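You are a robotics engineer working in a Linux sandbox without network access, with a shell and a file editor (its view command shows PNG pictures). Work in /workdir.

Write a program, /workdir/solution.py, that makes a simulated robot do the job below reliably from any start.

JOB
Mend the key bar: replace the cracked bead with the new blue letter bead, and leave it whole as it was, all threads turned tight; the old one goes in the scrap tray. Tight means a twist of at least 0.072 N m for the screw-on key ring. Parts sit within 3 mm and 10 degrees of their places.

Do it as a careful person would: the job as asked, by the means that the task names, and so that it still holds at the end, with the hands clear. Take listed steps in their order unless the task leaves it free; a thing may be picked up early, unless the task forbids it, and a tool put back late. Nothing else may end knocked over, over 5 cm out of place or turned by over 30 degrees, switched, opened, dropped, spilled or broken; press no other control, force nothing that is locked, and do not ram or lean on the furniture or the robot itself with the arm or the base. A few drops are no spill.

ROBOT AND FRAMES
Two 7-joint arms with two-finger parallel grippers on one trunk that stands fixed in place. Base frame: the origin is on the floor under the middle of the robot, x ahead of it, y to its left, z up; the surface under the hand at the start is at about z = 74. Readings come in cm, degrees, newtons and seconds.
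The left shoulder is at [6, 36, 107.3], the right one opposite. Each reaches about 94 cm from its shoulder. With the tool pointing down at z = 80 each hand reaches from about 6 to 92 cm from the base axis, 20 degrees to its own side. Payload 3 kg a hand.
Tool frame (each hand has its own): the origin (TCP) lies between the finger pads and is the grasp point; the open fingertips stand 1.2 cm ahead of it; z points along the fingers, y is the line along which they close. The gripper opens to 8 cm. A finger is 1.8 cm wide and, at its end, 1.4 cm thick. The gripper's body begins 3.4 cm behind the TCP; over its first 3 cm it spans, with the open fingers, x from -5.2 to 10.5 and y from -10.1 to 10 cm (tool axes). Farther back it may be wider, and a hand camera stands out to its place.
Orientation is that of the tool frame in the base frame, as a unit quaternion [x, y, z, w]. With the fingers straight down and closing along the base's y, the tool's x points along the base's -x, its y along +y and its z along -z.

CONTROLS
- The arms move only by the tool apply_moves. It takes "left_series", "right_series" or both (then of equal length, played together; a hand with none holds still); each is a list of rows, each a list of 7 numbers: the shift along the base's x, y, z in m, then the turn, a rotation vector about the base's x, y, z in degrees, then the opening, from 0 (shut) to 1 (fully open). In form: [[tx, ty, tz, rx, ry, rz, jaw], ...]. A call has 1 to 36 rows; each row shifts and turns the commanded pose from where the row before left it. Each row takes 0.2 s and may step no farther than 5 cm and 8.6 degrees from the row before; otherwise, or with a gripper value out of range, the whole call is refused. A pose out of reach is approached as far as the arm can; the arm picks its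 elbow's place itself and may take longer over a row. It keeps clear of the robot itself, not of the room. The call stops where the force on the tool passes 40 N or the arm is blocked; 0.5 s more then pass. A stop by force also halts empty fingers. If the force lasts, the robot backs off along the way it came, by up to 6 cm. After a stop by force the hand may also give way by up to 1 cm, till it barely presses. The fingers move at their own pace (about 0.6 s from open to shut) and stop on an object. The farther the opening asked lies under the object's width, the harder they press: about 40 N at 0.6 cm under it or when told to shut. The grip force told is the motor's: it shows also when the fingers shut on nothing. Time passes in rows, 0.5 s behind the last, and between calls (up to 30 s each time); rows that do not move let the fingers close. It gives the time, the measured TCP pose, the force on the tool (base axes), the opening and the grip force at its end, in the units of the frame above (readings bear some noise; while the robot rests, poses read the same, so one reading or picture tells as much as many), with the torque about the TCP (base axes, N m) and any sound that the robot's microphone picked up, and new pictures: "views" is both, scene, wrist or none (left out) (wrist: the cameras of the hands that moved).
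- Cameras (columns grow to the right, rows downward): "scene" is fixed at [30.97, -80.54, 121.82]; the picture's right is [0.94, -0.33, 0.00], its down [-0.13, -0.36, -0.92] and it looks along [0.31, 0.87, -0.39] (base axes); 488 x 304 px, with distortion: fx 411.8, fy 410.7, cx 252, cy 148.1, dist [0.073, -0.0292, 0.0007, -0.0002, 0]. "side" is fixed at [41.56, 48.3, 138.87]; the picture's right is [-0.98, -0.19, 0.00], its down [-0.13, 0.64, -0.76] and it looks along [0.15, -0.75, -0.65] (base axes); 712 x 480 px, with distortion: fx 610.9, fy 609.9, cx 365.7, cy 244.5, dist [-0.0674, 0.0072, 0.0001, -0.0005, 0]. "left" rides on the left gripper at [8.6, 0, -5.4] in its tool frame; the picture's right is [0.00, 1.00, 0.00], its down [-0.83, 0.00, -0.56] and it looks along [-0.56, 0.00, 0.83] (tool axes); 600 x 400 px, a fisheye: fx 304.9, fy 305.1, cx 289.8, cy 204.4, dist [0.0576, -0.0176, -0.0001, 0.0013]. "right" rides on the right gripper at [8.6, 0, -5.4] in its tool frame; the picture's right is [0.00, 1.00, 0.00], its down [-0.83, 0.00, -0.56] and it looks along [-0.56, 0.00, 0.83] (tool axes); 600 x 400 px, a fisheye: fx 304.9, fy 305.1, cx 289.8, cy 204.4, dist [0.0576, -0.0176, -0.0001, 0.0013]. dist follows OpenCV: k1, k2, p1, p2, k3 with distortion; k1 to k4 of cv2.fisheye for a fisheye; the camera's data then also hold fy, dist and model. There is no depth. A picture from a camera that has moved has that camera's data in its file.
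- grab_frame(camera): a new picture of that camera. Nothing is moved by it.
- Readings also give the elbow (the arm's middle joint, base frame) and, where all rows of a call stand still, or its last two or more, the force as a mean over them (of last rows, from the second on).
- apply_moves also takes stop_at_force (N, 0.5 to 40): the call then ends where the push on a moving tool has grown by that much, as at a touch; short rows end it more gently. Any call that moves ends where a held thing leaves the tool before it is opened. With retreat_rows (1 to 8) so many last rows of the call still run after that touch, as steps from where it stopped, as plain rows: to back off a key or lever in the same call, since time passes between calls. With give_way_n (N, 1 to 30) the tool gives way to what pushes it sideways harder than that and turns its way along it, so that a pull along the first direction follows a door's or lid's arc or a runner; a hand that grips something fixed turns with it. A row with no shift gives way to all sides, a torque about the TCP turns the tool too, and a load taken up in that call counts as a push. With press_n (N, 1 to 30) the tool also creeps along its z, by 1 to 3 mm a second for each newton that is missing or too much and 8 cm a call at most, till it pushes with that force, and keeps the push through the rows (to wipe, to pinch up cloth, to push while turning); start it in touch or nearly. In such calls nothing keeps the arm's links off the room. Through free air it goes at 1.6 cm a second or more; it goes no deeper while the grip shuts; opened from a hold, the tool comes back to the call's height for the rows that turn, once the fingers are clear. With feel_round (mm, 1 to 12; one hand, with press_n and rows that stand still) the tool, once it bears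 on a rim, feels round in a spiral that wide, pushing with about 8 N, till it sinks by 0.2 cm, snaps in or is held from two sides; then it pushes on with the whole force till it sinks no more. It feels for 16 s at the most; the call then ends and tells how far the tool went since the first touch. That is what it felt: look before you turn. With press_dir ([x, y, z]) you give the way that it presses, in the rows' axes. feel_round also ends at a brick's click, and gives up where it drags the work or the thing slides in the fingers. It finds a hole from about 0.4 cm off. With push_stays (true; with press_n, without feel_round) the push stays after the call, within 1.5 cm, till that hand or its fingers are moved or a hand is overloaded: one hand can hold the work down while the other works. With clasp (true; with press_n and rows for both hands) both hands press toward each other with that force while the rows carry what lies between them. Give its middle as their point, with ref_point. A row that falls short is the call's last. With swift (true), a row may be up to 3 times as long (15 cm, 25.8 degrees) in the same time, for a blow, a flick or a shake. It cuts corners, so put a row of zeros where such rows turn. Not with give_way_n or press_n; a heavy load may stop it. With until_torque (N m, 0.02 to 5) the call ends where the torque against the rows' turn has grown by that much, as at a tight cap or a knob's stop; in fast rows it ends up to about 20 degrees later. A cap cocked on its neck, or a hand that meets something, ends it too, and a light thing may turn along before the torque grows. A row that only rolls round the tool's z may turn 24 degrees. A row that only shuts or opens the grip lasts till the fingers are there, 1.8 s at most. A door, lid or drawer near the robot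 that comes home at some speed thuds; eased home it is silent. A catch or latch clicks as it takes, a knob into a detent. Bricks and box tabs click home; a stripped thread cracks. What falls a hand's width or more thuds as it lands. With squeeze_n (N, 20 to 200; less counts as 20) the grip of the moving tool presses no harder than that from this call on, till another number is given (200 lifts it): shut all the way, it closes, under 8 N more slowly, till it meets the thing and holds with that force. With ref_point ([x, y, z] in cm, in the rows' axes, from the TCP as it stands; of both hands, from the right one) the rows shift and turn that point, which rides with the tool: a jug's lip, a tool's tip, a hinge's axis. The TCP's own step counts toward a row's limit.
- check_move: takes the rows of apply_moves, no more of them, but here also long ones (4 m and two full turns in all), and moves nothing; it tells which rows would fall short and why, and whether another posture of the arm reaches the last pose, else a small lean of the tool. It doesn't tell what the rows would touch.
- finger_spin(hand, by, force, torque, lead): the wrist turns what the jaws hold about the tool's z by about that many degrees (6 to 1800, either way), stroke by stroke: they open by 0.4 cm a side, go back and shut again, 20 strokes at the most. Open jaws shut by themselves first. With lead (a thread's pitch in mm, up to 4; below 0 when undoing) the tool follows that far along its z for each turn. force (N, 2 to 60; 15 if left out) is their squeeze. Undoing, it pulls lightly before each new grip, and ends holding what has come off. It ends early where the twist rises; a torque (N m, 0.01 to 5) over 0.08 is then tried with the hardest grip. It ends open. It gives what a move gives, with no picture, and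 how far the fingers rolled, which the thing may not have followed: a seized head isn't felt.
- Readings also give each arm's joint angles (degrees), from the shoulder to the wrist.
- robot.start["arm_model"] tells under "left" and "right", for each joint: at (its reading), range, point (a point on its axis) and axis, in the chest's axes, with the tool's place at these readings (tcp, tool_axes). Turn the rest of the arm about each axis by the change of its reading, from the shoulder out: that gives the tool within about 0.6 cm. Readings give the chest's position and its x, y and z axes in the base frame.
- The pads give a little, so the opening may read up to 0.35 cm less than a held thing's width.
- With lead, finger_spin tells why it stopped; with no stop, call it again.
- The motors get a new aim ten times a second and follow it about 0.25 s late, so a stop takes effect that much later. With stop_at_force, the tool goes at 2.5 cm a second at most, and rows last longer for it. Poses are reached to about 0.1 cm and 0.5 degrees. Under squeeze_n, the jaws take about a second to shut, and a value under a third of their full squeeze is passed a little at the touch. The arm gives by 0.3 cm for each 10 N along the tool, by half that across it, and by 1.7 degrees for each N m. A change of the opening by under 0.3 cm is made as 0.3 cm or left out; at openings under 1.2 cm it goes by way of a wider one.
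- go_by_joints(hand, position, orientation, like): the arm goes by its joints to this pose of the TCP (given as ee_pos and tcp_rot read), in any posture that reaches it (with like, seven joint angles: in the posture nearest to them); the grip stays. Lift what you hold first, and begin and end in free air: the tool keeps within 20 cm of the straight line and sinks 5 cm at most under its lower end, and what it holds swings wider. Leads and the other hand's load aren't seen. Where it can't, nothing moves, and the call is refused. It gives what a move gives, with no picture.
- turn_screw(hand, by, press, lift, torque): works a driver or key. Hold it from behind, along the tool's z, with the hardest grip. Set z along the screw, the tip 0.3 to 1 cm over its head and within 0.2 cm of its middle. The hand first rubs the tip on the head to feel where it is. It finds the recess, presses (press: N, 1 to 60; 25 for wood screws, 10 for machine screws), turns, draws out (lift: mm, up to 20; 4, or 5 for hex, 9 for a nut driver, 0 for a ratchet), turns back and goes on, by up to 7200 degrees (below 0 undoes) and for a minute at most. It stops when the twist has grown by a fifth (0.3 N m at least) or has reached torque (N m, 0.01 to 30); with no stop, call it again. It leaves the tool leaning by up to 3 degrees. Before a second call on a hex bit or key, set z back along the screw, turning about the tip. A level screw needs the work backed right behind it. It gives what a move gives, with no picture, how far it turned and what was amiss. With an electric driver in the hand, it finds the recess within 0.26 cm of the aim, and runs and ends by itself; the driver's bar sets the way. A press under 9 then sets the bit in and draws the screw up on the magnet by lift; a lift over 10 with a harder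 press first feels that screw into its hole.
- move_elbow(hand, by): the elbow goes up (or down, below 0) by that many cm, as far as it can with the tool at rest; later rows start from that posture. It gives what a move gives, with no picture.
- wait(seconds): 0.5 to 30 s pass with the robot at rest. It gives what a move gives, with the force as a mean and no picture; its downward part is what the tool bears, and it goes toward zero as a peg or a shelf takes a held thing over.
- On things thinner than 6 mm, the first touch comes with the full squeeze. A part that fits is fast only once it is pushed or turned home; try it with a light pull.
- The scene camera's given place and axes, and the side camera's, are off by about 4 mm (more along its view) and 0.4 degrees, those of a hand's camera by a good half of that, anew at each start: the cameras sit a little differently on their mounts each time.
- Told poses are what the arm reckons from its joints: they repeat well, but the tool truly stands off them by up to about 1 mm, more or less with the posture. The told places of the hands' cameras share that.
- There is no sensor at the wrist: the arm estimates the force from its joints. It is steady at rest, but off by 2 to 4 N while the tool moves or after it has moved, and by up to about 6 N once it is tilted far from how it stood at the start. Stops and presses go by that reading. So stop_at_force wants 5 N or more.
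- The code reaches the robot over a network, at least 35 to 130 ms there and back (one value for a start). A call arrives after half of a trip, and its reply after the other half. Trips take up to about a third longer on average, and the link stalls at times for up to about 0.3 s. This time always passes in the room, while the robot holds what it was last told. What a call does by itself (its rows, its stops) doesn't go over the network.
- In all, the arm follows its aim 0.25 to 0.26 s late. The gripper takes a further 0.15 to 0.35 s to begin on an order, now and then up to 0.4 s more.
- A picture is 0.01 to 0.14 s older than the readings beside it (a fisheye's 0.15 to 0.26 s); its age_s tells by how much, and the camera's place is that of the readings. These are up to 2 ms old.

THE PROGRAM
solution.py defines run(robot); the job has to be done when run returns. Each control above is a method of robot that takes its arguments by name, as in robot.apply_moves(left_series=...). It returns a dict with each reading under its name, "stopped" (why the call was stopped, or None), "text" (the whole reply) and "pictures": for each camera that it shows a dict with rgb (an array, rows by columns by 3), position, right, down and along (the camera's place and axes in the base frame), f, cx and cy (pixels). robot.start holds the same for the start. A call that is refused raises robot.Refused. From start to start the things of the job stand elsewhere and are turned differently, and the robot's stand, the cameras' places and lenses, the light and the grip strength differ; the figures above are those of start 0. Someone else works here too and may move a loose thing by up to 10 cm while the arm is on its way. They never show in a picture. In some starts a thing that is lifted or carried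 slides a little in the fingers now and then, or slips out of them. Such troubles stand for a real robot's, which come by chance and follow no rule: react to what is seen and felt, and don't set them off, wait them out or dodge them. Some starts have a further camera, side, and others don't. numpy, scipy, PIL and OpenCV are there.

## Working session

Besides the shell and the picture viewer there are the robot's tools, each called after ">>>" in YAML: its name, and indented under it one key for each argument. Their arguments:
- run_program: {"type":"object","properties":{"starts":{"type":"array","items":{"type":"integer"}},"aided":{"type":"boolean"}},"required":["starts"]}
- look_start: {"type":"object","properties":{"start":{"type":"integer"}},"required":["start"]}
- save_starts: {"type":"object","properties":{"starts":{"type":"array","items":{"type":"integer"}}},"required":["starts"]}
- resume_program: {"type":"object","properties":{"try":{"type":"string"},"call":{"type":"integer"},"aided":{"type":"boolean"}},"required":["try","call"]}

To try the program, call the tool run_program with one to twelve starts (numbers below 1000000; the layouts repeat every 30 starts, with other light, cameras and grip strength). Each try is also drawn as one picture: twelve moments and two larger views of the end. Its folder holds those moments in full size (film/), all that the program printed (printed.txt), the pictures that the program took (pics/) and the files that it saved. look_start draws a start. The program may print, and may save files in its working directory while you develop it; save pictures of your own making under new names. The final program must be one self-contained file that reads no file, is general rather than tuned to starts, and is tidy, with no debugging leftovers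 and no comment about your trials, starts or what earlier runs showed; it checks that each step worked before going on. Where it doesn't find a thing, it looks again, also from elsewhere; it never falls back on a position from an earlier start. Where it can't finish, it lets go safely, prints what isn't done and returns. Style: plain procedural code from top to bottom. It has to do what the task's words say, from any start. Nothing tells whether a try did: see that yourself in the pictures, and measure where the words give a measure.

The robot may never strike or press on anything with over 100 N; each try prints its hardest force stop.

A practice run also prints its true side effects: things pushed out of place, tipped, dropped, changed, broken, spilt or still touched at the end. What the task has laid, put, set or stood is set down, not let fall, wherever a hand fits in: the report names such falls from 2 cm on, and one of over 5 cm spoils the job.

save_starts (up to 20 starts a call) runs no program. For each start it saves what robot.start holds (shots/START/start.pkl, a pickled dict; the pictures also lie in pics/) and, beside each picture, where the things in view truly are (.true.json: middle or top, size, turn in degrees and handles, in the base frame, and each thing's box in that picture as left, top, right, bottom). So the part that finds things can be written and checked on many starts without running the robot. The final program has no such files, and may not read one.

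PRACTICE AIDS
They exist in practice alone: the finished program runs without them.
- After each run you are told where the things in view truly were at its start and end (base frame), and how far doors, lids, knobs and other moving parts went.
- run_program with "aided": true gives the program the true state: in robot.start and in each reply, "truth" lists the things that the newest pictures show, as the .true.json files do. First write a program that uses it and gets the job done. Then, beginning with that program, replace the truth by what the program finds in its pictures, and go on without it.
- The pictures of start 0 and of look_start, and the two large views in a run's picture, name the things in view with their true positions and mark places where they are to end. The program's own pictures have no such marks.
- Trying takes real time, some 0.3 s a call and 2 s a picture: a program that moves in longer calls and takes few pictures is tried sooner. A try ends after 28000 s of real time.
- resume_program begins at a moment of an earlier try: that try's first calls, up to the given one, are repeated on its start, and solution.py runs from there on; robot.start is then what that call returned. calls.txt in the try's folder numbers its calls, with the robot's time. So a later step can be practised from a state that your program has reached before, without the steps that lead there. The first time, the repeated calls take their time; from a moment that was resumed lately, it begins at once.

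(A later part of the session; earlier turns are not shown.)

```bash
cd /workdir && cat dev/a_head.py dev/b_move.py dev/c_see.py
```

```text
"""Mend the key bar: swap its cracked bead for the new blue one.

Lengths are in cm, angles in degrees, all in the base frame. A part's pose is
(x, y, height of its underside, yaw). A hand's pose is (x, y, z, yaw, lean):
at yaw 0 its camera is on the robot's side, and a positive lean tips the
fingers toward the camera's side, which lifts the camera.
"""
import itertools
import math
import re
import time

import cv2
import numpy as np
from scipy.ndimage import maximum_filter1d
from scipy.optimize import least_squares
from scipy.spatial.transform import Rotation

TABLE = 74.0
BOARD = TABLE + 0.9
TRAY_FLOOR = TABLE + 0.4
TRAY_RIM = TABLE + 2.2
TRAY_HALF = np.array([5.0, 4.0])
STAND = [((5.5, 1.15), TABLE + 0.6), ((3.5, 3.0), TABLE + 1.2), ((2.0, 2.0), TABLE + 2.7)]
ROD_TOP = TABLE + 12.7
THREAD_START = TABLE + 12.35
SEAT = {'cracked': TABLE + 8.3, 'new': TABLE + 8.3, 'red': TABLE + 9.7, 'star': TABLE + 11.1, 'ring': TABLE + 12.0}
LOW = TABLE + 6.2
OVER_ROD = ROD_TOP + 2.9
OVER_RING = ROD_TOP + 6.0
HIGH = TABLE + 36.0
SURVEY = [(50, -26), (66, -26), (66, 0), (50, 0)]
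REST = {'left': (42, 36), 'right': (42, -36)}

# For each part: hue, spread of hue and least saturation with the table taken as grey, the turn that
# leaves it looking the same, its width in the jaws, the TCP's height over its underside and the opening for it.
NAME = {'ring': 'key ring', 'star': 'star bead', 'red': 'red bead', 'cracked': 'cracked bead', 'new': 'new bead'}
CUBES = ('cracked', 'new', 'red')
FALLEN = {'ring': 'toppled', 'star': 'on edge'}
COLOUR = {'ring': (42, 17, 0.3), 'toppled': (42, 17, 0.3), 'star': (341, 22, 0.28), 'on edge': (341, 22, 0.28),
          'star over red': (335, 20, 0.32), 'red': (357, 20, 0.42), 'cracked': (208, 20, 0.43), 'new': (208, 20, 0.43)}
PERIOD = {'ring': 180, 'toppled': 360, 'star': 72, 'on edge': 180, **dict.fromkeys(CUBES, 90)}
WIDTH = {'ring': 1.41, 'star': 2.26, **dict.fromkeys(CUBES, 1.35)}
GRIP_HEIGHT = {'ring': 1.62, 'toppled': 1.31, 'star': 1.36, 'on edge': 1.9, **dict.fromkeys(CUBES, 1.45)}
OPEN = {'ring': 3.7, 'toppled': 4.2, 'star': 3.7, 'on edge': 3.9, **dict.fromkeys(CUBES, 3.0)}
STAR_OFF_CENTRE = 0.12
HOOP_MIDDLE = 2.57
PITCH = 0.07
TIGHT = 0.11
TIGHTENING_TURN = 26
SOCKET_PLAY = 4
SEARCH = [(0, 0), (0.14, 0), (-0.14, 0), (0, 0.13), (0, -0.13), (0.28, 0), (-0.28, 0)]

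# Ways to stand up what lies on its side: the lean to take it, the lean to put it down, its place along the pads.
TIPPING = {'toppled': [(48, -38, -0.6)], **dict.fromkeys((*CUBES, 'on edge'), [(-20, 44, 0.0), (40, -24, -0.4)])}

# Middle of a finger pad as the hand camera sees it with the jaws wide open, in the tool frame.
PAD = np.array([0.333, 4.382, 0.155])
UP = np.array([0.0, 0.0, 1.0])
SHORT = 'out of reach'

state = {}


def circle(count, radius, first=0.0):
    angles = np.radians(first + np.arange(count) * 360 / count)
    return radius * np.stack([np.cos(angles), np.sin(angles)], axis=1)


def prism(outline, low, high):
    return np.array([[x, y, z] for x, y in outline for z in (low, high)])


def block(xs, ys, zs):
    return np.stack(np.meshgrid(xs, ys, zs), axis=-1).reshape(-1, 3)


# Points whose hull is each part's shape ('toppled' is the ring on its side, 'on edge' the star on two tips),
# and the directions to compare outlines in.
CUBE = np.vstack([block((-1, 1), (-1, 1), (-1, 1)) * (0.57 + 0.13 * axis) for axis in np.eye(3)]) + 0.7 * UP
HOOP = np.array([[(1.17 + a) * c, b, HOOP_MIDDLE + (1.17 + a) * s] for c, s in circle(28, 1) for a, b in circle(8, 0.19)])
RING = np.vstack([prism(circle(20, 0.71), 0, 1.38), HOOP])
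SHAPE = {'ring': RING, 'toppled': Rotation.from_euler('zy', [90, 99], degrees=True).apply(RING - HOOP_MIDDLE * UP) + 0.51 * UP,
         'star': prism(circle(5, 1.29, -90), 0.17, 0.65), 'on edge': prism(circle(5, 1.29), -0.24, 0.24)[:, ::-1] + 1.05 * UP,
         **dict.fromkeys(CUBES, CUBE)}
COMPASS = circle(24, 1)

# Points on the hand behind its fingers, in the tool frame: body, box, camera and neck; and points round the wrist joint.
BODY = np.vstack([block(np.linspace(-2.3, 2.3, 5), np.linspace(-10.1, 10.1, 21), [-3.4, -4.7]),
                  block([-3.3, 3.3], np.linspace(-10.1, 10.1, 21), [-5.8, -7.3, -8.8, -10.3]),
                  block([-5.3, -4.0], [-1.5, 0, 1.5], [-4.4, -6.0, -7.5, -9.0]),
                  [(x, y, z) for x, z in ((9.6, -4.5), (11, -6.7), (7.5, -6), (6, -7), (4.5, -8), (9.5, -9)) for y in (-1.5, 0, 1.5)],
                  prism(circle(20, 4.8), -11.5, -14), prism(circle(20, 5.6), -16.5, -19), prism(circle(20, 5.6), -22, -25)])
WRIST = np.vstack([prism(circle(12, 6.5), 0, -2.5), prism(circle(8, 4.0), -5.0, -6.0)])


def heading(yaw):
    return np.array([math.cos(math.radians(yaw)), math.sin(math.radians(yaw))])


def yaw_of(way):
    return math.degrees(math.atan2(way[1], way[0]))


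def nearest(yaw, period, wanted):
    return yaw + period * round((wanted - yaw) / period)


def apart(a, b):
    return float(np.linalg.norm(np.asarray(a)[:2] - np.asarray(b)[:2]))


def beyond(places, middle, yaw, half):
    """How far these places lie outside a rectangle; below 0 inside it."""
    return (np.abs((places[..., :2] - middle[:2]) @ np.array([heading(yaw), heading(yaw + 90)]).T) - half).max(axis=-1)


# ---------------------------------------------------------------- the arm and the room

def reading(name):
    return state['readings'][state['hand'] + '_' + name]


def tcp():
    return np.array(reading('ee_pos'), float)


def aim():
    return state['aim'][state['hand']].copy()


def attitude(yaw, lean):
    return Rotation.from_euler('ZY', [yaw, lean + 180], degrees=True)


def shoulder():
    return state['shoulder'][state['hand']]


def bearing(xy):
    return yaw_of(np.asarray(xy)[:2] - shoulder()[:2])


def easy_yaw():
    return 90 if state['hand'] == 'right' else -90


def middle_yaw(xy):
    """The yaw in the middle of the hand's range over this place."""
    return bearing(xy) + easy_yaw() / 2


def wrist(pose):
    axis = attitude(*pose[3:]).apply(UP)
    neck = np.asarray(pose[:3]) - 20.7 * axis
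    inward = np.cross(np.cross(axis, shoulder() - neck), axis)
    return neck + 8.8 * inward / np.linalg.norm(inward)


def within_reach(pose):
    """Whether the arm's lengths and its last joint allow this pose."""
    low, high = state['roll_range'][state['hand']]
    return (low + 12 < (bearing(pose) - pose[3]) * np.sign(easy_yaw()) < high - 12
            and np.linalg.norm(wrist(pose) - shoulder()) < 71.8)


def finger_points(pose, gap):
    across = gap / 2 + np.linspace(0.2, 1.4, 4)
    return pose[:3] + attitude(*pose[3:]).apply(block(np.linspace(-0.9, 0.9, 5), [*across, *-across], [1.2, 0, -1.7]))


def body_points(pose):
    return np.vstack([pose[:3] + attitude(*pose[3:]).apply(BODY), wrist(pose) + WRIST])


def before_card(xy):
    foot, behind = state['card']
    return (foot - np.asarray(xy)[..., :2]) @ behind


def tall_things(places, margin):
    """The height of the rod, its beads and the sloping card over these places, all grown by the margin."""
    off = np.linalg.norm(places[..., :2] - state['rod'], axis=-1) - margin
    bar = np.where(off < 0.5, ROD_TOP + margin, np.where(off < 1.2, state['stack top'] + margin, TABLE))
    return np.maximum(bar, TABLE + np.minimum((margin + 0.3 - before_card(places)) * 2.7, 27))


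def lowest(pose):
    """The least height at which the hand, placed and turned like this, passes safely over everything."""
    points = np.vstack([finger_points(pose, 2.0), body_points(pose)])
    return pose[2] + np.max(np.maximum(tall_things(points, 1.6), LOW - 1.2) - points[:, 2])


# ---------------------------------------------------------------- moving

def take_aim_from_readings():
    """Notes the measured pose as the commanded one, as the robot does after a stop."""
    turn = Rotation.from_quat(reading('tcp_rot'))
    yaw, lean, _ = (turn * attitude(0, 0).inv()).as_euler('ZYX', degrees=True)
    state['aim'][state['hand']] = np.array([*tcp(), nearest(yaw, 360, middle_yaw(tcp())), lean])
    state['turn'][state['hand']] = turn


def rows_along(way, step, turn_step):
    """Rows from the commanded pose straight through each pose of the way, with shifts in whole tenths of a mm."""
    rows, start, before = [], aim(), state['turn'][state['hand']]
    for goal in way:
        change, askew = goal - start, (before * attitude(*start[3:]).inv()).as_rotvec()
        only_rolls = np.abs([*change[:3], start[4], goal[4], *askew]).max() < 0.005
        turn = (np.linalg.norm(change[3:]) + math.degrees(np.linalg.norm(askew))) / max(turn_step, 22.5 * only_rolls)
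        count = max(1, math.ceil(max(np.linalg.norm(change[:3]) / step, turn) - 1e-6))
        shares = np.arange(count + 1) / count
        shifts = np.diff(np.round(start[:3] - aim()[:3] + np.outer(shares, change[:3]), 2), axis=0) / 100
        for share, shift in zip(shares[1:], shifts):
            after = Rotation.from_rotvec(askew * (1 - share)) * attitude(*(start + share * change)[3:])
            roll = (after * before.inv()).as_rotvec(degrees=True)
            rows.append([*shift.round(4).tolist(), *roll.tolist(), min(state['gap'][state['hand']] / 8, 1)])
            before = after
        start = goal
    return rows


def follow(way, step=3.0, guard=None):
    """Moves the hand through these poses. Gives the reason for a stop, or None."""
    hand, rows = state['hand'], rows_along(way, step, 8.0)
    options = {'stop_at_force': guard} if guard else {}
    for first in range(0, len(rows), 36):
        reply = state['robot'].apply_moves(**{hand + '_series': rows[first:first + 36]}, **options)
        state['readings'].update(reply)
        stop = reply['stopped'] or (SHORT if SHORT in reply['text'] else None)
        if stop:
            if 'as far along' in stop:
                state['aim'][hand][2] = tcp()[2]
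            else:
                take_aim_from_readings()
            if 'left the tool' in stop:
                state['readings'].update(state['robot'].wait(seconds=0.6))
            return stop
    state['aim'][hand], state['turn'][hand] = way[-1], attitude(*way[-1][3:])
    return None


def go(xy=None, z=None, yaw=None, lean=None, gap=None, step=3.0):
    """A straight move through free air, taken up again if it is interrupted. What is left out stays."""
    goal = aim()
    for index, value in ((slice(0, 2), xy), (2, z), (3, yaw), (4, lean)):
        if value is not None:
            goal[index] = value
    if gap is not None:
        state['gap'][state['hand']] = float(gap)
    if all(follow([goal], step) not in (None, SHORT) for _ in range(3)):
        raise RuntimeError('the arm is blocked')


def lower(z, step=0.5):
    """Goes down by feel; tells whether the hand got there. A stop without a lasting push is passed over."""
    for _ in range(3):
        stop = follow([aim() + np.eye(5)[2] * (z - aim()[2])], step, guard=7)
        if not stop or 'left the tool' in stop:
            return not stop
        touched = tcp()[2]
        if touched < z + 0.08:
            return True
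        follow([aim() - np.eye(5)[2] * min(0.4, touched - z)], 0.07, guard=7)
        if tcp()[2] > touched - 0.12:
            return False
    return False


def rise():
    if aim()[2] < OVER_RING - 0.05:
        go(z=OVER_RING)


def drawn_in(xy):
    return shoulder()[:2] + min(apart(xy, shoulder()), 72) * heading(bearing(xy))


def travel(xy, z, yaw, lean=0.0):
    """Goes across at height z, and higher where something tall is in the way. Stops where a held part is lost.

    At the edge of its reach the hand does its turning upright and farther in. Tells whether it arrived."""
    held, stop = state['held'], None
    for _ in range(3):
        corners = np.array([[*aim()[:2], z, *aim()[3:]], [*xy, z, yaw, lean]])
        if stop == SHORT or not all(within_reach(pose) for pose in np.linspace(*corners, 12)):
            corners = np.array([corners[0], *[[*drawn_in(pose), z, pose[3], 0] for pose in corners], corners[1]])
        way = np.vstack([np.linspace(a, b, 2 + int(max(apart(a, b) / 2.2, np.linalg.norm((b - a)[3:]) / 7.9)))
                         for a, b in zip(corners, corners[1:])])
        way[:, 2] = maximum_filter1d([max(z, lowest(pose)) for pose in way], 3)
        stop = follow(way)
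        if not stop or held and not carries(held):
            break
    return not stop


def settle(xy):
    """Brings the measured TCP onto xy, ending with a downward step like the descent that follows."""
    for _ in range(3):
        error = np.asarray(xy) - tcp()[:2]
        if np.linalg.norm(error) < 0.04:
            return
        z = aim()[2]
        go(xy=aim()[:2] + error, z=z + 0.15)
        go(z=z)


def holds(kind):
    """Whether the jaws stand at this part's proper width."""
    return abs(reading('finger_gap') - WIDTH[kind]) < 0.2


def let_lie(kind):
    """Notes that the part has left the hand here."""
    state['held'], state['loose'][kind] = None, np.array([*tcp()[:2], TABLE, aim()[3]])


def carries(kind):
    """Whether the part is still in the jaws, in any way."""
    if state['held'] == kind and reading('finger_gap') < 0.15:
        note('LOST', kind, tcp(), held=kind)  #DEV
        let_lie(kind)
    return state['held'] == kind


def arm_agrees(pose):
    """Whether the robot itself says that it can come down to this pose."""
    rows = rows_along([pose + (0, 0, 6, 0, 0), pose], 10.0, 30.0)
    short = re.search(r'fall short: row ([\d, ]+)', state['robot'].check_move(**{state['hand'] + '_series': rows})['text'])
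    return not short or int(short[1].split(',')[-1]) < len(rows) - 1


def rest():
    rise()
    if aim()[2] < HIGH - 8:
        go(xy=drawn_in(aim()) - 4 * heading(bearing(aim())), z=HIGH - 8)
    go(xy=REST[state['hand']], z=HIGH, yaw=0, lean=0, gap=8.0, step=4.0)


def other_hand():
    return 'left' if state['hand'] == 'right' else 'right'


def use(hand):
    """Sends the working hand away and goes on with the other."""
    if hand != state['hand']:
        rest()
        state['hand'] = hand
        if hand not in state['lens']:
            survey()


# ---------------------------------------------------------------- seeing

def distortion(pic, angle):
    return 1 + sum(k * angle ** (2 * n + 2) for n, k in enumerate(pic['dist']))


def axes(pic):
    return np.array([pic['right'], pic['down'], pic['along']])


def project(pic, points):
    seen = (np.asarray(points, float) - pic['position']) @ axes(pic).T
    radius = np.hypot(seen[..., 0], seen[..., 1]) + 1e-9
    angle = np.arctan2(radius, seen[..., 2])
    scale = angle * distortion(pic, angle) / radius
    return seen[..., :2] * scale[..., None] * (pic['f'], pic['fy']) + (pic['cx'], pic['cy'])


def at_height(pic, pixel, z):
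    """The point at height z that this pixel shows."""
    flat = (np.asarray(pixel) - (pic['cx'], pic['cy'])) / (pic['f'], pic['fy'])
    angle = radius = np.linalg.norm(flat) + 1e-9
    for _ in range(6):
        angle = radius / distortion(pic, angle)
< truncated lines 378-389 >
...rab_frame(camera=state['hand'])['pictures'][state['hand']]


def develop(pic):
    gain, offset = state['lens'][state['hand']]
    return {**pic, 'position': pic['position'] + offset @ axes(pic),
            'image': cv2.GaussianBlur((pic['rgb'] * gain).astype(np.float32), (0, 0), 0.6)}


def look():
    return develop(snapshot())


def calibrate(pics):
    """White balance from the table's colour, and the camera's true place from the finger pads."""
    pixels = np.vstack([cv2.blur(pic['rgb'], (5, 5))[10:270:4, 100:500:4].reshape(-1, 3) for pic in pics]) + 1.0
    tint, middle = pixels[:, [0, 2]] / pixels[:, 1:2], np.array([1.03, 1.15])
    for radius in (0.12, 0.08, 0.05, 0.03, 0.03):
        table = (np.linalg.norm(tint - middle, axis=1) < radius) & (pixels[:, 1] > 50)
        middle = np.median(tint[table], axis=0)
    gain = 1 / (np.array([middle[0], 1, middle[1]]) * np.median(pixels[table, 1]))
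    pic = pics[-1]
    pads = tcp() + Rotation.from_quat(reading('tcp_rot')).apply([PAD * (1, -1, 1), PAD])
    brightest = cv2.GaussianBlur(np.max([(p['rgb'] * gain).mean(axis=2) for p in pics], axis=0), (0, 0), 0.8)
    seen = []
    for column, row in project(pic, pads).astype(int):
        window = brightest[row - 45:row + 60, column - 45:column + 45]
        dark = window < 0.6 * np.percentile(window, 8) + 0.4 * np.percentile(window, 65)
        dark = cv2.morphologyEx(dark.astype(np.uint8), cv2.MORPH_OPEN, np.ones((5, 5), np.uint8))
        _, _, sizes, centres = cv2.connectedComponentsWithStats(dark)
        seen.append(centres[1 + np.argmax(sizes[1:, 4])] + (column - 45, row - 45))
    offset = least_squares(lambda o: (project({**pic, 'position': pic['position'] + o @ axes(pic)}, pads) - seen).ravel(),
                           np.zeros(3)).x
    state['lens'][state['hand']] = gain, offset
    note('lens', 1 / gain, offset)  #DEV


def survey(back=0, aside=0):
    """Pictures of the work place from high up, taken from the hand's own side."""
    pics, places = [], [(x - back, (y + aside) * np.sign(easy_yaw())) for x, y in SURVEY]
    rise()
    for xy in sorted([places, places[::-1]], key=lambda way: apart(way[0], aim()))[0]:
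        go(xy=xy, z=HIGH, yaw=0, lean=0, step=4.0)
        pics.append(snapshot())
    if state['hand'] not in state['lens']:
        calibrate(pics)
    return [develop(pic) for pic in pics]


def hsv(image):
    return cv2.split(cv2.cvtColor(np.maximum(image, 1e-3).astype(np.float32), cv2.COLOR_RGB2HSV))


def coloured(image, kind):
    wanted, spread, least = COLOUR[kind]
    hue, saturation, _ = hsv(image + 0.1)
    off = ((hue - wanted + 180) % 360 - 180) / spread
    return (saturation * (1 - off ** 2) > least).astype(np.uint8)


def without_rim(pic):
    """The picture with long strips of the ring's colour painted grey: the bead board's wooden rim has that colour."""
    hue, saturation, value = hsv(pic['image'] + 0.1)
    wooden = ((hue > 30) & (hue < 49) & (saturation > 0.22)).astype(np.float32)
    half, rim = int(3.5 * pic['f'] / (pic['position'][2] - TABLE + 5)), np.zeros_like(wooden)
    for end in (half * circle(90, 1)[:45]).round().astype(int):
        line = cv2.line(np.zeros((2 * half + 1,) * 2, np.float32), half - end, half + end, 1)
        rim += cv2.filter2D((cv2.filter2D(wooden, -1, line / line.sum()) > 0.9).astype(np.float32), -1, line)
    rim = cv2.dilate(rim, np.ones((3, 3), np.uint8)) > 0.5
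    return {**pic, 'image': np.where(rim[..., None], 0.8 * value[..., None], pic['image'])}


def shape_at(kind, pose):
    c, s = heading(pose[3])
    return SHAPE[kind] @ np.array([[c, s, 0], [-s, c, 0], [0, 0, 1]]) + pose[:3]


def outline(pic, kind, pose, margin):
    """How far the part's colour reaches in each direction, within a margin (cm) round its expected picture."""
    pixels = project(pic, shape_at(kind, pose))
    shown = ((pixels > 6) & (pixels < np.array(pic['rgb'].shape[1::-1]) - 7)).all(axis=1)
    shown = shown[(pixels @ COMPASS.T).argmax(axis=0)]
    if kind == 'star' and abs(pose[2] - SEAT['star']) < 1:
        kind, shown = 'star over red', shown & (COMPASS[:, 1] > -0.75)
    if shown.mean() < 0.45:
        return None
    margin = 1.5 + margin * pic['f'] / np.linalg.norm(pose[:3] - pic['position'])
    low = np.maximum(pixels.min(axis=0) - margin, 0).astype(int)
    high = (pixels.max(axis=0) + margin).astype(int) + 1
    crop = cv2.resize(pic['image'][low[1]:high[1], low[0]:high[0]], None, fx=3, fy=3, interpolation=cv2.INTER_CUBIC)
    hull = cv2.convexHull(((pixels - low) * 3 + 1).astype(np.int32))
    inside = cv2.fillConvexPoly(np.zeros(crop.shape[:2], np.uint8), hull, 1)
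    near = cv2.polylines(inside.copy(), [hull], True, 1, int(6 * margin))
    mask = cv2.morphologyEx(coloured(crop, kind) & near, cv2.MORPH_OPEN, np.ones((4, 4), np.uint8))
    _, labels = cv2.connectedComponents(cv2.dilate(mask, np.ones((9, 9), np.uint8)))
    covered = np.bincount(labels[(mask & inside) > 0], minlength=labels.max() + 1)
    if covered.sum() < 0.12 * inside.sum():
        return None
    points = (np.argwhere((covered > 0.15 * covered.max())[labels] & (mask > 0))[:, ::-1] - 1) / 3 + low
    return np.where(shown, (points @ COMPASS.T).max(axis=0) + 0.5, np.nan)


def fit(pics, kind, guess, margins):
    """Fits a part's pose to its outlines. Gives the misfit in pixels, endless if the part isn't there, and the pose."""
    pose, yaws = np.array(guess, float), np.arange(0, PERIOD[kind], min(PERIOD[kind] / 4, 45))
    for margin in margins:
        outlines = [outline(pic, kind, pose, margin) for pic in pics]
        if any(seen is None for seen in outlines):
            return math.inf, pose

        def misfit(trial):
            expected = [(project(pic, shape_at(kind, trial)) @ COMPASS.T).max(axis=0) for pic in pics]
            return np.nan_to_num(np.ravel(expected) - np.ravel(outlines))

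        best = min((least_squares(misfit, pose + (0, 0, 0, yaw), loss='soft_l1', f_scale=0.7, x_scale=(0.1, 0.1, 0.1, 5))
                    for yaw in yaws), key=lambda result: result.cost)
        pose, yaws = best.x, [0]
    pose[3] = nearest(pose[3], PERIOD[kind], guess[3])
    note('fit', kind, pose, round(np.percentile(np.abs(best.fun), 75), 1), part=kind, pose=pose)  #DEV
    return np.percentile(np.abs(best.fun), 75), pose


def sightings(pics, kind, z):
    """Places at height z where several pictures agree on a spot of the part's colour, the best seen first."""
    spots = []
    for index, pic in enumerate(pics):
        mask = cv2.morphologyEx(coloured(pic['image'], kind), cv2.MORPH_CLOSE, np.ones((5, 5), np.uint8))
        _, _, sizes, centres = cv2.connectedComponentsWithStats(mask)
        for size, centre in zip(sizes[1:, 4], centres[1:]):
            point = at_height(pic, centre, z)
            area = size * (np.linalg.norm(point - pic['position']) / pic['f']) ** 2
            if size >= 6 and 0.25 < area < 9 and apart(point, pic['position']) < 60:
                spots.append((index, point[:2]))
    groups = [{index: other for index, other in spots if apart(other, point) < 1.3} for _, point in spots]
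    places = []
    for group in sorted(groups, key=len, reverse=True):
        place = np.mean(list(group.values()), axis=0)
        if len(group) >= min(2, len(pics)) and all(apart(place, other) > 2 for other in places):
            places.append(place)
    return places


def faces(pose):
    return [UP, *(np.array([*heading(pose[3] + turn), 0]) for turn in (0, 90, 180, 270))]


def lettering(pics, pose, normal, top):
    """The white on one face of a cube, drawn with this direction as its top, and how squarely that face is seen."""
    middle = pose[:3] + 0.55 * UP + (0.68, 0.68, 0.85) * normal
    squareness = [(pic['position'] - middle) @ normal / np.linalg.norm(pic['position'] - middle) for pic in pics]
    steps = np.linspace(-0.8, 0.8, 97)
    image = sample(pics[np.argmax(squareness)], middle + steps[:, None, None] * top + steps[:, None] * np.cross(top, normal))
    return image.min(axis=2) / np.median(image.max(axis=2)), max(squareness)


def learn_letter(pics, pose):
    image, _ = max((lettering(pics, pose, normal, UP) for normal in faces(pose)[1:]), key=lambda face: face[1])
    return (image + image[::-1])[15:-15, 15:-15]


def top_of_cube(pics, kind, pose):
    """The direction in which the tops of a cube's letters point.

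    The blue letter reads the same upside down, and a bead that was stood up by the hand has not turned right over."""
    def likeness(top):
        seen = [lettering(pics, pose, normal, top) for normal in faces(pose) if abs(normal @ top) < 0.5]
        return sum((cv2.matchTemplate(image, state['letter'][kind], cv2.TM_CCOEFF_NORMED).max() - 0.65) * squareness
                   for image, squareness in seen if squareness > 0.3)

    note('letters', kind, np.round([likeness(top) for top in faces(pose) + [-UP]], 2))  #DEV
    return max(faces(pose) + [-UP] * (kind == 'red' and kind not in state['stood']), key=likeness)


def plan_view(pics, middle, half, cell, z, test):
    """For a square of cells at height z: the share of the pictures showing a cell in which it passes the test."""
    steps = np.arange(-half, half + cell / 2, cell)
    xs, ys = np.meshgrid(middle[0] + steps, middle[1] + steps, indexing='ij')
    points = np.dstack([xs, ys, np.full_like(xs, z)])
    passed, shown = np.zeros(xs.shape), np.zeros(xs.shape)
    for pic in pics:
        column, row = np.moveaxis(project(pic, points), -1, 0)
        in_view = (column > 5) & (column < 580) & (row > 3) & (row < 280)
        passed += in_view & test(*hsv(sample(pic, points, cv2.GaussianBlur(pic['image'], (0, 0), 1.0))))
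        shown += in_view
    return passed / np.maximum(shown, 1), points[..., :2]


def is_table(hue, saturation, value):
    return (value > 0.3) & ((saturation < 0.055) | ((saturation < 0.25) & (hue > 215) & (hue < 330)))


def is_board(hue, saturation, value):
    return (value > 0.3) & (hue > 35) & (hue < 74) & (saturation > 0.1) & (saturation < 0.6)


def is_paper(hue, saturation, value):
    return (value > 0.7) & (hue > 40) & (hue < 95) & (saturation > 0.07) & (saturation < 0.3)


def is_grey(hue, saturation, value):
    return (value > 0.15) & (hue > 74) & (hue < 135) & (saturation > 0.04) & (saturation < 0.25)


def find_card(pics):
    """The foot of the card behind the bar, as a point and the direction that leads behind it."""
    share, cells = plan_view(pics, state['rod'] + (14, 0), 24, 0.5, TABLE, is_paper)
    paper = (share > 0.6) & (cells[..., 0] > state['rod'][0] + 7)
    paper = cv2.morphologyEx(paper.astype(np.uint8), cv2.MORPH_OPEN, np.ones((2, 2), np.uint8))
    count, labels, sizes, _ = cv2.connectedComponentsWithStats(cv2.dilate(paper, np.ones((2, 2), np.uint8)))
    if count < 2 or sizes[1:, 4].max() < 600:
        return state['rod'] + (60, 0), heading(0)
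    points = cells[labels == 1 + np.argmax(sizes[1:, 4])]
    fronts = {yaw: np.percentile(points @ heading(yaw), 0.5) for yaw in range(-30, 31, 2)}
    yaw = max(fronts, key=lambda y: np.sum(points @ heading(y) < fronts[y] + 1.5))
    return fronts[yaw] * heading(yaw), heading(yaw)


def find_tray(pics, middle, half):
    """The pose of the grey rectangle that has the tray's size, or None."""
    share, cells = plan_view(pics, middle, half, 0.25, TRAY_RIM, is_grey)
    offsets = block(np.arange(-8, 8.1, 0.25), np.arange(-8, 8.1, 0.25), [0])[:, 1::-1]
    best_score, best = 0.55, None
    for yaw in range(0, 180, 5):
        outside = beyond(offsets, np.zeros(2), yaw, TRAY_HALF)
        inside, around = outside < -0.1, (outside > 0.1) & (outside < 1.1)
        score = cv2.filter2D(share, -1, (inside / inside.sum() - around / around.sum()).reshape(65, 65),
                             borderType=cv2.BORDER_CONSTANT)
        if score.max() > best_score:
            best_score, best = score.max(), np.array([*cells.reshape(-1, 2)[score.argmax()], TRAY_FLOOR, yaw])
    note('tray', best, round(best_score, 2))  #DEV
    return best


def look_round(xy, z, yaw):
    """Two pictures from over a place, a quarter turn apart; the second is taken at the yaw given."""
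    first = yaw + (90 if yaw < middle_yaw(xy) else -90)
    if apart(xy, aim()) > 1.5 or aim()[2] < z - 0.05 or abs(aim()[4]) > 2:
        travel(xy, z, first)
    go(yaw=first, lean=0)
    go(xy=xy, z=z)
    pics = [look()]
    go(yaw=yaw)
    return pics + [look()]


def side_view(pic, across, heights, ahead=0.0):
    """The picture of an upright sheet through the rod that faces the camera."""
    side = pic['right'][:2] / np.linalg.norm(pic['right'][:2])
    foot = state['rod'] + ahead * (pic['position'][:2] - state['rod']) / apart(pic['position'], state['rod'])
    return sample(pic, np.array([[[*(foot + offset * side), z] for offset in across] for z in heights])), side


def centre_on(pics, low, high, width):
    """Corrects the rod's place by the brass of this width that shows between two heights. Tells whether it did."""
    across, sides, offsets = np.arange(-1.2, 1.201, 0.02), [], []
    for pic in pics:
        image, side = side_view(pic, across, np.linspace(low, high, 24))
        brass = [across[row > 0] for row in coloured(image, 'ring')]
        middles = [(row[0] + row[-1]) / 2 for row in brass if len(row) and abs(row[-1] - row[0] - width) < 0.18]
        note('side', len(middles), np.round(np.percentile(middles or [9], [10, 50, 90]), 3), np.median([np.ptp(r) for r in brass if len(r)] or [0]).round(2))  #DEV
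        if len(middles) < 6:
            return False
        sides.append(side)
        offsets.append(np.median(middles))
    state['rod'] = state['rod'] + np.linalg.solve(sides, offsets)
    note('rod', state['rod'], rod=1)  #DEV
    return True


def star_under(pics, ring):
    """The yaw of the star bead, from those of its tips that show beside the ring's cap."""
    angles, pink, spots = [], [], circle(120, 1.05)
    for pic in pics:
        clear = np.abs(spots @ pic['right'][:2]) > 0.85
        image = sample(pic, np.pad(spots[clear], ((0, 0), (0, 1)))[None] + ring[:3] - 0.55 * UP)[0]
        angles += (3 * np.flatnonzero(clear)).tolist()
        pink += ((image[:, 0] - image[:, 1]) / image.sum(axis=1)).tolist()
    return max(range(54, 126), key=lambda yaw: np.corrcoef(pink, np.cos(5 * np.radians(np.array(angles) + 90 - yaw)))[0, 1])


def jaw_middle():
    """How far the middle between the gripping fingers stands from the TCP along the tool's y."""
    pic, turn = look(), Rotation.from_quat(reading('tcp_rot'))
    finger = block(np.linspace(-0.8, 0.8, 9), reading('finger_gap') / 2 + np.arange(0.1, 1.6, 0.04), [0.2])

    def likeness(shift):
        both = [sample(pic, (tcp() + turn.apply(finger * (1, sign, 1) + (0, shift, 0)))[None]) for sign in (1, -1)]
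        return np.corrcoef([np.sqrt(image.mean(axis=2)[0]) for image in both])[0, 1]

    note('jaw', round(max(np.arange(-0.2, 0.201, 0.01), key=likeness), 2))  #DEV
    return max(np.arange(-0.2, 0.201, 0.01), key=likeness)
```

```bash
cd /workdir && cat dev/d_plan.py dev/e_parts.py
```

```text
# ---------------------------------------------------------------- choosing poses and places

def fixtures(places):
    """The height of the tray and of the bar's stand over these places, 0 elsewhere."""
    outside = beyond(places, state['tray'], state['tray'][3], TRAY_HALF)
    heights = np.where(outside < -0.5, TRAY_FLOOR, np.where(outside < 0.3, TRAY_RIM, 0))
    for half, top in STAND:
        heights = np.where(beyond(places, state['rod'], state['home']['ring'], half) < 0, top, heights)
    return heights


def ground_plan(pics, middle, part):
    """Heights of what lies round a place, as (corner, cells), leaving out the part that is being handled."""
    table, cells = plan_view(pics, middle, 24, 0.25, TABLE, is_table)
    board, _ = plan_view(pics, middle, 24, 0.25, BOARD, is_board)
    heights = np.where(table > 0.3, TABLE, np.where(board > 0.3, BOARD, TABLE + 2.7)).astype(np.float32)
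    heights = cv2.morphologyEx(heights, cv2.MORPH_CLOSE, np.ones((4, 4), np.uint8))
    if part != state['held']:
        heights[np.linalg.norm(cells - middle[:2], axis=-1) < OPEN[part] / 2 + 0.1] = middle[2]
    heights = np.where(fixtures(cells) > 0, fixtures(cells), heights)
    for kind, pose in state['loose'].items():
        if kind != part:
            heights[np.linalg.norm(cells - pose[:2], axis=-1) < 1.2] = pose[2] + SHAPE[kind][:, 2].max() + 0.2
    return cells[0, 0], np.maximum(cv2.dilate(heights, np.ones((3, 3), np.uint8)), tall_things(cells, 0))


def overlap(ground, pose, gap):
    """How much of the hand would be in the things round it at this pose; endless if that is the bar or the card.

    A wall that the shutting jaws would catch along with the part counts far more."""
    (corner, heights), body = ground, body_points(pose) - 0.4 * UP
    if (body[:, 2] < tall_things(body, 0.5)).any():
        return math.inf
    points = np.vstack([finger_points(pose, gap), body])
    rows, columns = np.clip(np.round((points[:, :2] - corner) / 0.25).astype(int), 0, len(heights) - 1).T
    between = pose[:3] + attitude(*pose[3:]).apply(block([0], np.linspace(-gap, gap, 20) / 2, [1.0]))
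    return np.clip(heights[rows, columns] - points[:, 2], 0, 1).sum() + 20 * np.clip(fixtures(between) - between[:, 2], 0, 1).sum()


def choose(ground, options, limit, tried=()):
    """Of options (reluctance, pose, gap, ...), the best one that the arm reaches, if its cost stays under the limit.

    Poses like those that were tried before cost more."""
    best, refusals = None, 0
    for reluctance, pose, gap, *more in sorted(options, key=lambda option: option[0]):
        if reluctance >= limit or refusals > 30:
            break
        if within_reach(pose):
            cost = (reluctance + 2 * overlap(ground, pose, gap)
                    + 3 * sum(apart(pose, old) < 1 and apart(pose[3:], old[3:]) < 15 for old in tried))
            if cost < limit and arm_agrees(pose):
                best, limit = (pose, gap, *more), cost - 0.2
            refusals += cost < limit
    note('choice', refusals, round(limit + .2, 1), *best, round(overlap(ground, *best[:2]), 1)) if best else note('nochoice', refusals, limit, len(options))  #DEV
    return best


def yaws_like(yaw, period):
    return [nearest(yaw, period, 0) + turn for turn in np.arange(-360, 361, period)]


def pose_for(point, yaw, lean, hold):
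    """The hand's pose that has this point at the place hold of the tool frame."""
    return np.array([*(point - attitude(yaw, lean).apply(hold)), yaw, lean])


def square_hold(kind):
    return np.array([0, STAR_OFF_CENTRE * (kind == 'star'), 0.75])


def grips(shape, pose, leans=(0,), skews=(0,), shifts=(0,), rake=0):
    """Ways to take a part, as options whose last item is where in the tool frame the part is then held.

    With a rake the jaws come down wide open and to one side, and one finger slides the part to their middle."""
    options, point = [], pose[:3] + (GRIP_HEIGHT[shape] - 0.75) * UP
    for lean, skew, shift in itertools.product(leans, skews, shifts):
        cos, sin = heading(lean)
        hold = square_hold(shape) + (shift, rake * (4 - OPEN[shape] / 2), 0.45 - (0.45 - 0.9 * abs(sin) - shift * sin) / cos)
        for yaw in yaws_like(pose[3] + skew, min(PERIOD[shape], 180)):
            reluctance = abs(lean) / 20 + abs(skew) / 20 + abs(shift) + 3 * max(0, hold[2] - 1.1) + abs(yaw - pose[3]) / 200
            options += [(reluctance + OPEN[shape] - min(gap, OPEN[shape]), pose_for(point, yaw, lean, hold), gap, hold)
                        for gap in ([8.0] if rake else [OPEN[shape], OPEN[shape] - 0.6])]
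    return options


def free_spots():
    """Places on the bare table with room for the hand all round, the handiest first; the table's front is shunned."""
    share, cells = plan_view(state['views'], state['rod'], 22, 0.5, TABLE, is_table)
    free = (share > 0.4) & (fixtures(cells) == 0)
    room = 0.5 * cv2.distanceTransform(np.pad(free, 1).astype(np.uint8), cv2.DIST_L2, 5)[1:-1, 1:-1]
    for kind, pose in state['loose'].items():
        if kind != state['held']:
            room = np.minimum(room, np.linalg.norm(cells - pose[:2], axis=-1) - 1.4)
    distance = np.linalg.norm(cells - state['rod'], axis=-1)
    usable = (distance > 11) & (distance < 22) & (before_card(cells) > 13) & (room > 2.5)
    for hand in ('right', state['hand']):
        usable &= np.linalg.norm(cells - state['shoulder'][hand][:2], axis=-1) < 76
    if not usable.any():
        raise RuntimeError('there is no free place on the table')
    wanted = 13.2 if holds(state['held']) else 15.5
    trouble = (np.maximum(distance - wanted, 5 * (wanted - distance)) - 8 * np.minimum(room, 4.5)
               + 2 * np.maximum(state['rod'][0] - 7 - cells[..., 0], 0))
    return cells[usable][np.argsort(trouble[usable])]


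# ---------------------------------------------------------------- loose parts

def over(xy):
    """The place nearest to xy over which the upright hand can turn freely."""
    place = np.array(xy[:2], float)
    for _ in range(60):
        if within_reach((*place, OVER_RING, 0, 0)) and before_card(place) > 8:
            break
        place -= heading(bearing(place))
    return place


def viewing_yaw(xy, change=0):
    """A yaw for looking round over this place; next to the bar, one that keeps the bar out of the way."""
    middle, yaw = middle_yaw(xy), max(0, easy_yaw(), key=lambda end: abs(end - aim()[3]))
    if apart(xy, state['rod']) < 7.5:
        yaw = nearest(yaw_of(state['rod'] - xy[:2]), 360, middle)
        yaw += math.copysign(45, yaw - middle)
    return np.clip(yaw + change, middle - 130, middle + 130)


def cleared(pics, kind):
    return [without_rim(pic) for pic in pics] if kind == 'ring' else pics


def candidates(pics, kind, near):
    """Sightings of a loose part that aren't something else, the nearest first."""
    others = state['others'] + [pose for other, pose in state['loose'].items() if other != kind and 'ring' not in (kind, other)]
    places = [place for place in sightings(pics, kind, TABLE + 1.3)
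              if before_card(place) > -0.5 and apart(place, state['rod']) < 48
              and all(apart(place, other) > 1.2 for other in others)]
    return sorted(places, key=lambda place: apart(place, near))[:3]


def recognise(pics, kind, guess):
    """Notes the pose of a loose part seen near the guess. Gives its shape and the direction of its top, or None."""
    shapes, margins = sorted({kind, FALLEN.get(kind, kind)}), (2.0, 0.8, 0.25) if kind in FALLEN else (0.9, 0.25)
    misfit, pose, shape = min(((*fit(pics, shape, guess, margins), shape) for shape in shapes), key=lambda found: found[0])
    if misfit > 4.5 or not TABLE - 1 < pose[2] < TABLE + 3.5:
        return None
    top = top_of_cube(pics, kind, pose) if kind in ('new', 'red') else faces(pose)[shape != kind]
    felt = np.mean([is_board(*hsv(sample(pic, prism(pose[:2] + circle(24, 1.9), BOARD, BOARD)[None]))) for pic in pics])
    floor = max(BOARD if 2 * felt - 1 + (pose[2] - TABLE - 0.4) / 0.45 > 0 else TABLE, fixtures(pose))
    if apart(pose, state['rod']) > 6 and floor != TRAY_RIM or abs(pose[2] - floor) < 0.5:
        pose[2] = floor
    state['loose'][kind] = np.array([*pose[:2], max(pose[2], TABLE), pose[3]])
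    return shape, top


def locate(kind):
    """Looks for a loose part where it was last, then all over. Gives the pictures that show it, its shape and its top."""
    places = [state['loose'][kind][:2]]
    for change in (0, 0, 45, -45):
        for place in places:
            pics = look_round(over(place), OVER_RING, viewing_yaw(place, change))
            clear = cleared(pics, kind)
            for spot in candidates(clear, kind, place):
                found = recognise(clear, kind, (*spot, TABLE + 0.4, state['loose'][kind][3]))
                if found:
                    return pics, *found
        state['views'] = survey(abs(change) / 5, change / 3)
        places = candidates(cleared(state['views'], kind), kind, state['loose'][kind]) or [state['loose'][kind][:2]]
    raise RuntimeError(f'the {NAME[kind]} is not to be found')


def look_closely(kind, shape, yaw):
    """Recognises a part anew from as low as the hand may turn."""
    pose = state['loose'][kind]
    z = max(pose[2] + SHAPE[shape][:, 2].max() + 4.2, *(lowest((*pose[:2], 0, any_yaw, 0)) for any_yaw in range(0, 360, 15)))
    go(gap=OPEN[shape])
    return recognise(cleared(look_round(pose[:2], z, yaw), kind), kind, pose)


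def take(kind, pose, gap):
    """Comes down to this pose and shuts the jaws. Tells whether they have something."""
    state['stood'].discard(kind)
    go(gap=gap)
    if travel(pose[:2], LOW, *pose[3:]) and lower(pose[2] + 2.0):
        settle(pose[:2])
        if lower(pose[2], step=0.3) or tcp()[2] < pose[2] + 0.45:
            go(gap=0)
            note('gripped', kind, reading('finger_gap'), reading('grip_force'), round(tcp()[2] - pose[2], 2), held=kind)  #DEV
            state['held'] = kind
    return carries(kind)


def set_down(kind, pose, gap):
    """Takes the held part to this pose, lowers it till it stands and lets go. Tells whether that worked."""
    if travel(pose[:2], LOW, *pose[3:]) and lower(pose[2] + 1.0):
        lower(pose[2] - 0.15, step=0.1)
    note('setting', kind, round(tcp()[2] - pose[2], 2), reading('wrist_force'), held=kind)  #DEV
    if not carries(kind) or tcp()[2] > pose[2] + (1.2 if holds(kind) else 3.0):
        rise()
        return False
    if holds(kind) and pose[4] == 0:
        state['stood'].add(kind)
    go(z=tcp()[2])
    go(gap=gap)
    if not abs(pose[4]) < 30: note('released', kind, held=kind)  #DEV
    let_lie(kind)
    return True


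def park(kind, height=None, lean=0.0, turn=0.0):
    """Puts the held part on a free spot, the TCP at this height over the table. Tells whether it got there.

    Failing that, the part is left on whatever lies under the hand."""
    z = TABLE + (height or GRIP_HEIGHT[kind])
    for attempt in range(4):
        if not carries(kind):
            return False
        spots, wanted = free_spots()[15 * attempt::30][:10], aim()[3] + turn
        options = [(rank / 2 + abs(yaw - nearest(wanted, 360, yaw)) / 60, np.array([*spot, z, yaw, lean]), reading('finger_gap') + 1.5)
                   for rank, spot in enumerate(spots) for yaw in yaws_like(wanted, 30)]
        choice = choose(ground_plan(state['views'], state['rod'], kind), options, 40) if options else None
        if choice and set_down(kind, *choice):
            return True
    if carries(kind):
        lower(z, step=0.3)
        go(gap=reading('finger_gap') + 1.5)
        let_lie(kind)
    return False


def stand_up(kind, shape, top, ground, tried):
    """Tips a part that lies the wrong way up over onto a free spot. Tells whether there was room to try."""
    options = [(*option, last) for first, last, shift in TIPPING[shape]
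               for option in grips(shape, state['loose'][kind], (first,), shifts=(shift,))
               for way in ([top] if kind in ('ring', 'red') else [top, -top])
               if np.sign(first - last) * heading(option[1][3]) @ way[:2] - way[2] > 0.9]
    choice = choose(ground, options, 7, tried)
    if choice is None:
        return False
    pose, gap, hold, last = choice
    tried.append(pose)
    if take(kind, pose, gap):
        height = pose_for(UP * (HOOP_MIDDLE + 0.1 if kind == 'ring' else 0.9), 0, last, hold)[2]
        park(kind, height, last)
    return True


def bring_out(kind, shape, top, ground, tried):
    """Moves a part from an awkward place to a free spot, its top toward the robot if it lies on its side.

    Tells whether it did; a hand that finds no way to it makes room for the other."""
    part, skews = state['loose'][kind], {'toppled': (25, 50), 'on edge': (30, 60, 90), 'star': (12, 24), 'ring': (15, 30, 60, 90)}.get(shape, (10, 20, 30))
    leans, shifts = (-28, -20, -10, 0, 10, 17, 23, 29, 35, 41, 47), (-0.5, 0, 0.5)
    left_may_be_better = 'left' not in state['lens'] and part[1] > -15 and apart(part, state['rod']) > 8
    choice = choose(ground, grips(shape, part, leans, (0, *skews, *np.negative(skews)), shifts), 12 if left_may_be_better else 30, tried)
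    if choice is None and not left_may_be_better:
        options = [option for rake in (-1, 1) for option in grips(shape, part, range(-27, 34, 3), range(-40, 45, 5), shifts, rake)]
        choice = choose(ground, options, 60, tried)
    if choice is None:
        use(other_hand())
        return False
    pose, gap, _ = choice
    tried.append(pose)
    return take(kind, pose, gap) and park(kind, pose[2] - part[2], pose[4], 0 if top[2] else 180 - yaw_of(top))


def fetch(kind, hand='right'):
    """Takes a loose part with this hand so that it stands upright and centred between the jaws."""
    tried = []
    use(hand)
    for _ in range(20):
        pics, shape, top = locate(kind)
        part, plain = state['loose'][kind], None
        ground = ground_plan(pics, part, kind)
        if state['hand'] == hand and apart(over(part), part) < 0.5:
            if shape == kind and apart(part, state['rod']) > 7.5:
                plain = choose(ground, grips(kind, part), 2.5)
            found = look_closely(kind, shape, plain[0][3] if plain else viewing_yaw(part))
            if found is None:
                continue
            shape, top = found
            if top[2] < 1 and stand_up(kind, shape, top, ground, tried):
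                continue
        if plain is None or top[2] < 1:
            if bring_out(kind, shape, top, ground, tried):
                use(hand)
            continue
        pose = min((option[1] for option in grips(kind, state['loose'][kind])), key=lambda pose: abs(pose[3] - aim()[3]))
        if take(kind, pose, plain[1]) and holds(kind):
            return
        state['held'] = None
        go(gap=plain[1])
    raise RuntimeError(f'the {NAME[kind]} could not be picked up')


def glimpse_tray():
    travel(over(state['tray']), max(aim()[2], LOW + 4), 0)
    return find_tray([look()], state['tray'], 14)


def look_for_tray():
    """Makes sure where the tray is: looks where it was last, then all over."""
    tray = glimpse_tray()
    if tray is not None and apart(tray, state['tray']) < 2 and abs(heading(tray[3]) @ heading(state['tray'][3])) > 0.95:
        return
    for shift in (0, 14, -14):
        state['views'] = survey(0, shift)
        tray = find_tray(state['views'], state['rod'] + (0, 3), 32)
        if tray is not None:
            state['tray'] = tray
            return
    raise RuntimeError('the scrap tray is not to be found')


def lay_in_tray():
    """Lays the held cracked bead in the tray, or else on the table for the other hand. Tells whether it wasn't lost."""
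    for _ in range(3):
        tray, options = glimpse_tray(), []
        tray = state['tray'] = state['tray'] if tray is None else tray
        if not carries('cracked'):
            return False
        for a, b, lean in itertools.product((0, -1, 1, -2, 2, -3, 3), (0, -1, 1, -2, 2), (0, -10, 10, -18, 20, -24, 28, -30, 36)):
            point = (*(tray[:2] + a * heading(tray[3]) + b * heading(tray[3] + 90)), TRAY_FLOOR + 0.7 * np.abs(heading(lean)).sum())
            options += [(math.hypot(a, b) / 2 + abs(lean) / 12 + abs(yaw - aim()[3]) / 200,
                         pose_for(point, yaw, lean, square_hold('cracked')), 2.1) for yaw in yaws_like(tray[3], 15)]
        choice = choose(ground_plan(state['views'], tray, 'cracked'), options, 30)
        if choice is None:
            break
        if set_down('cracked', *choice):
            return True
    if not park('cracked'):
        return False
    use(other_hand())
    return True


def see_to_scrap():
    """Makes sure that the cracked bead lies in the tray."""
    for _ in range(5):
        locate('cracked')
        look_for_tray()
        if beyond(state['loose']['cracked'], state['tray'], state['tray'][3], TRAY_HALF) < -0.4:
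            use('right')
            return
        fetch('cracked', state['hand'])
        lay_in_tray()
    raise RuntimeError('the cracked bead is not in the tray')
```

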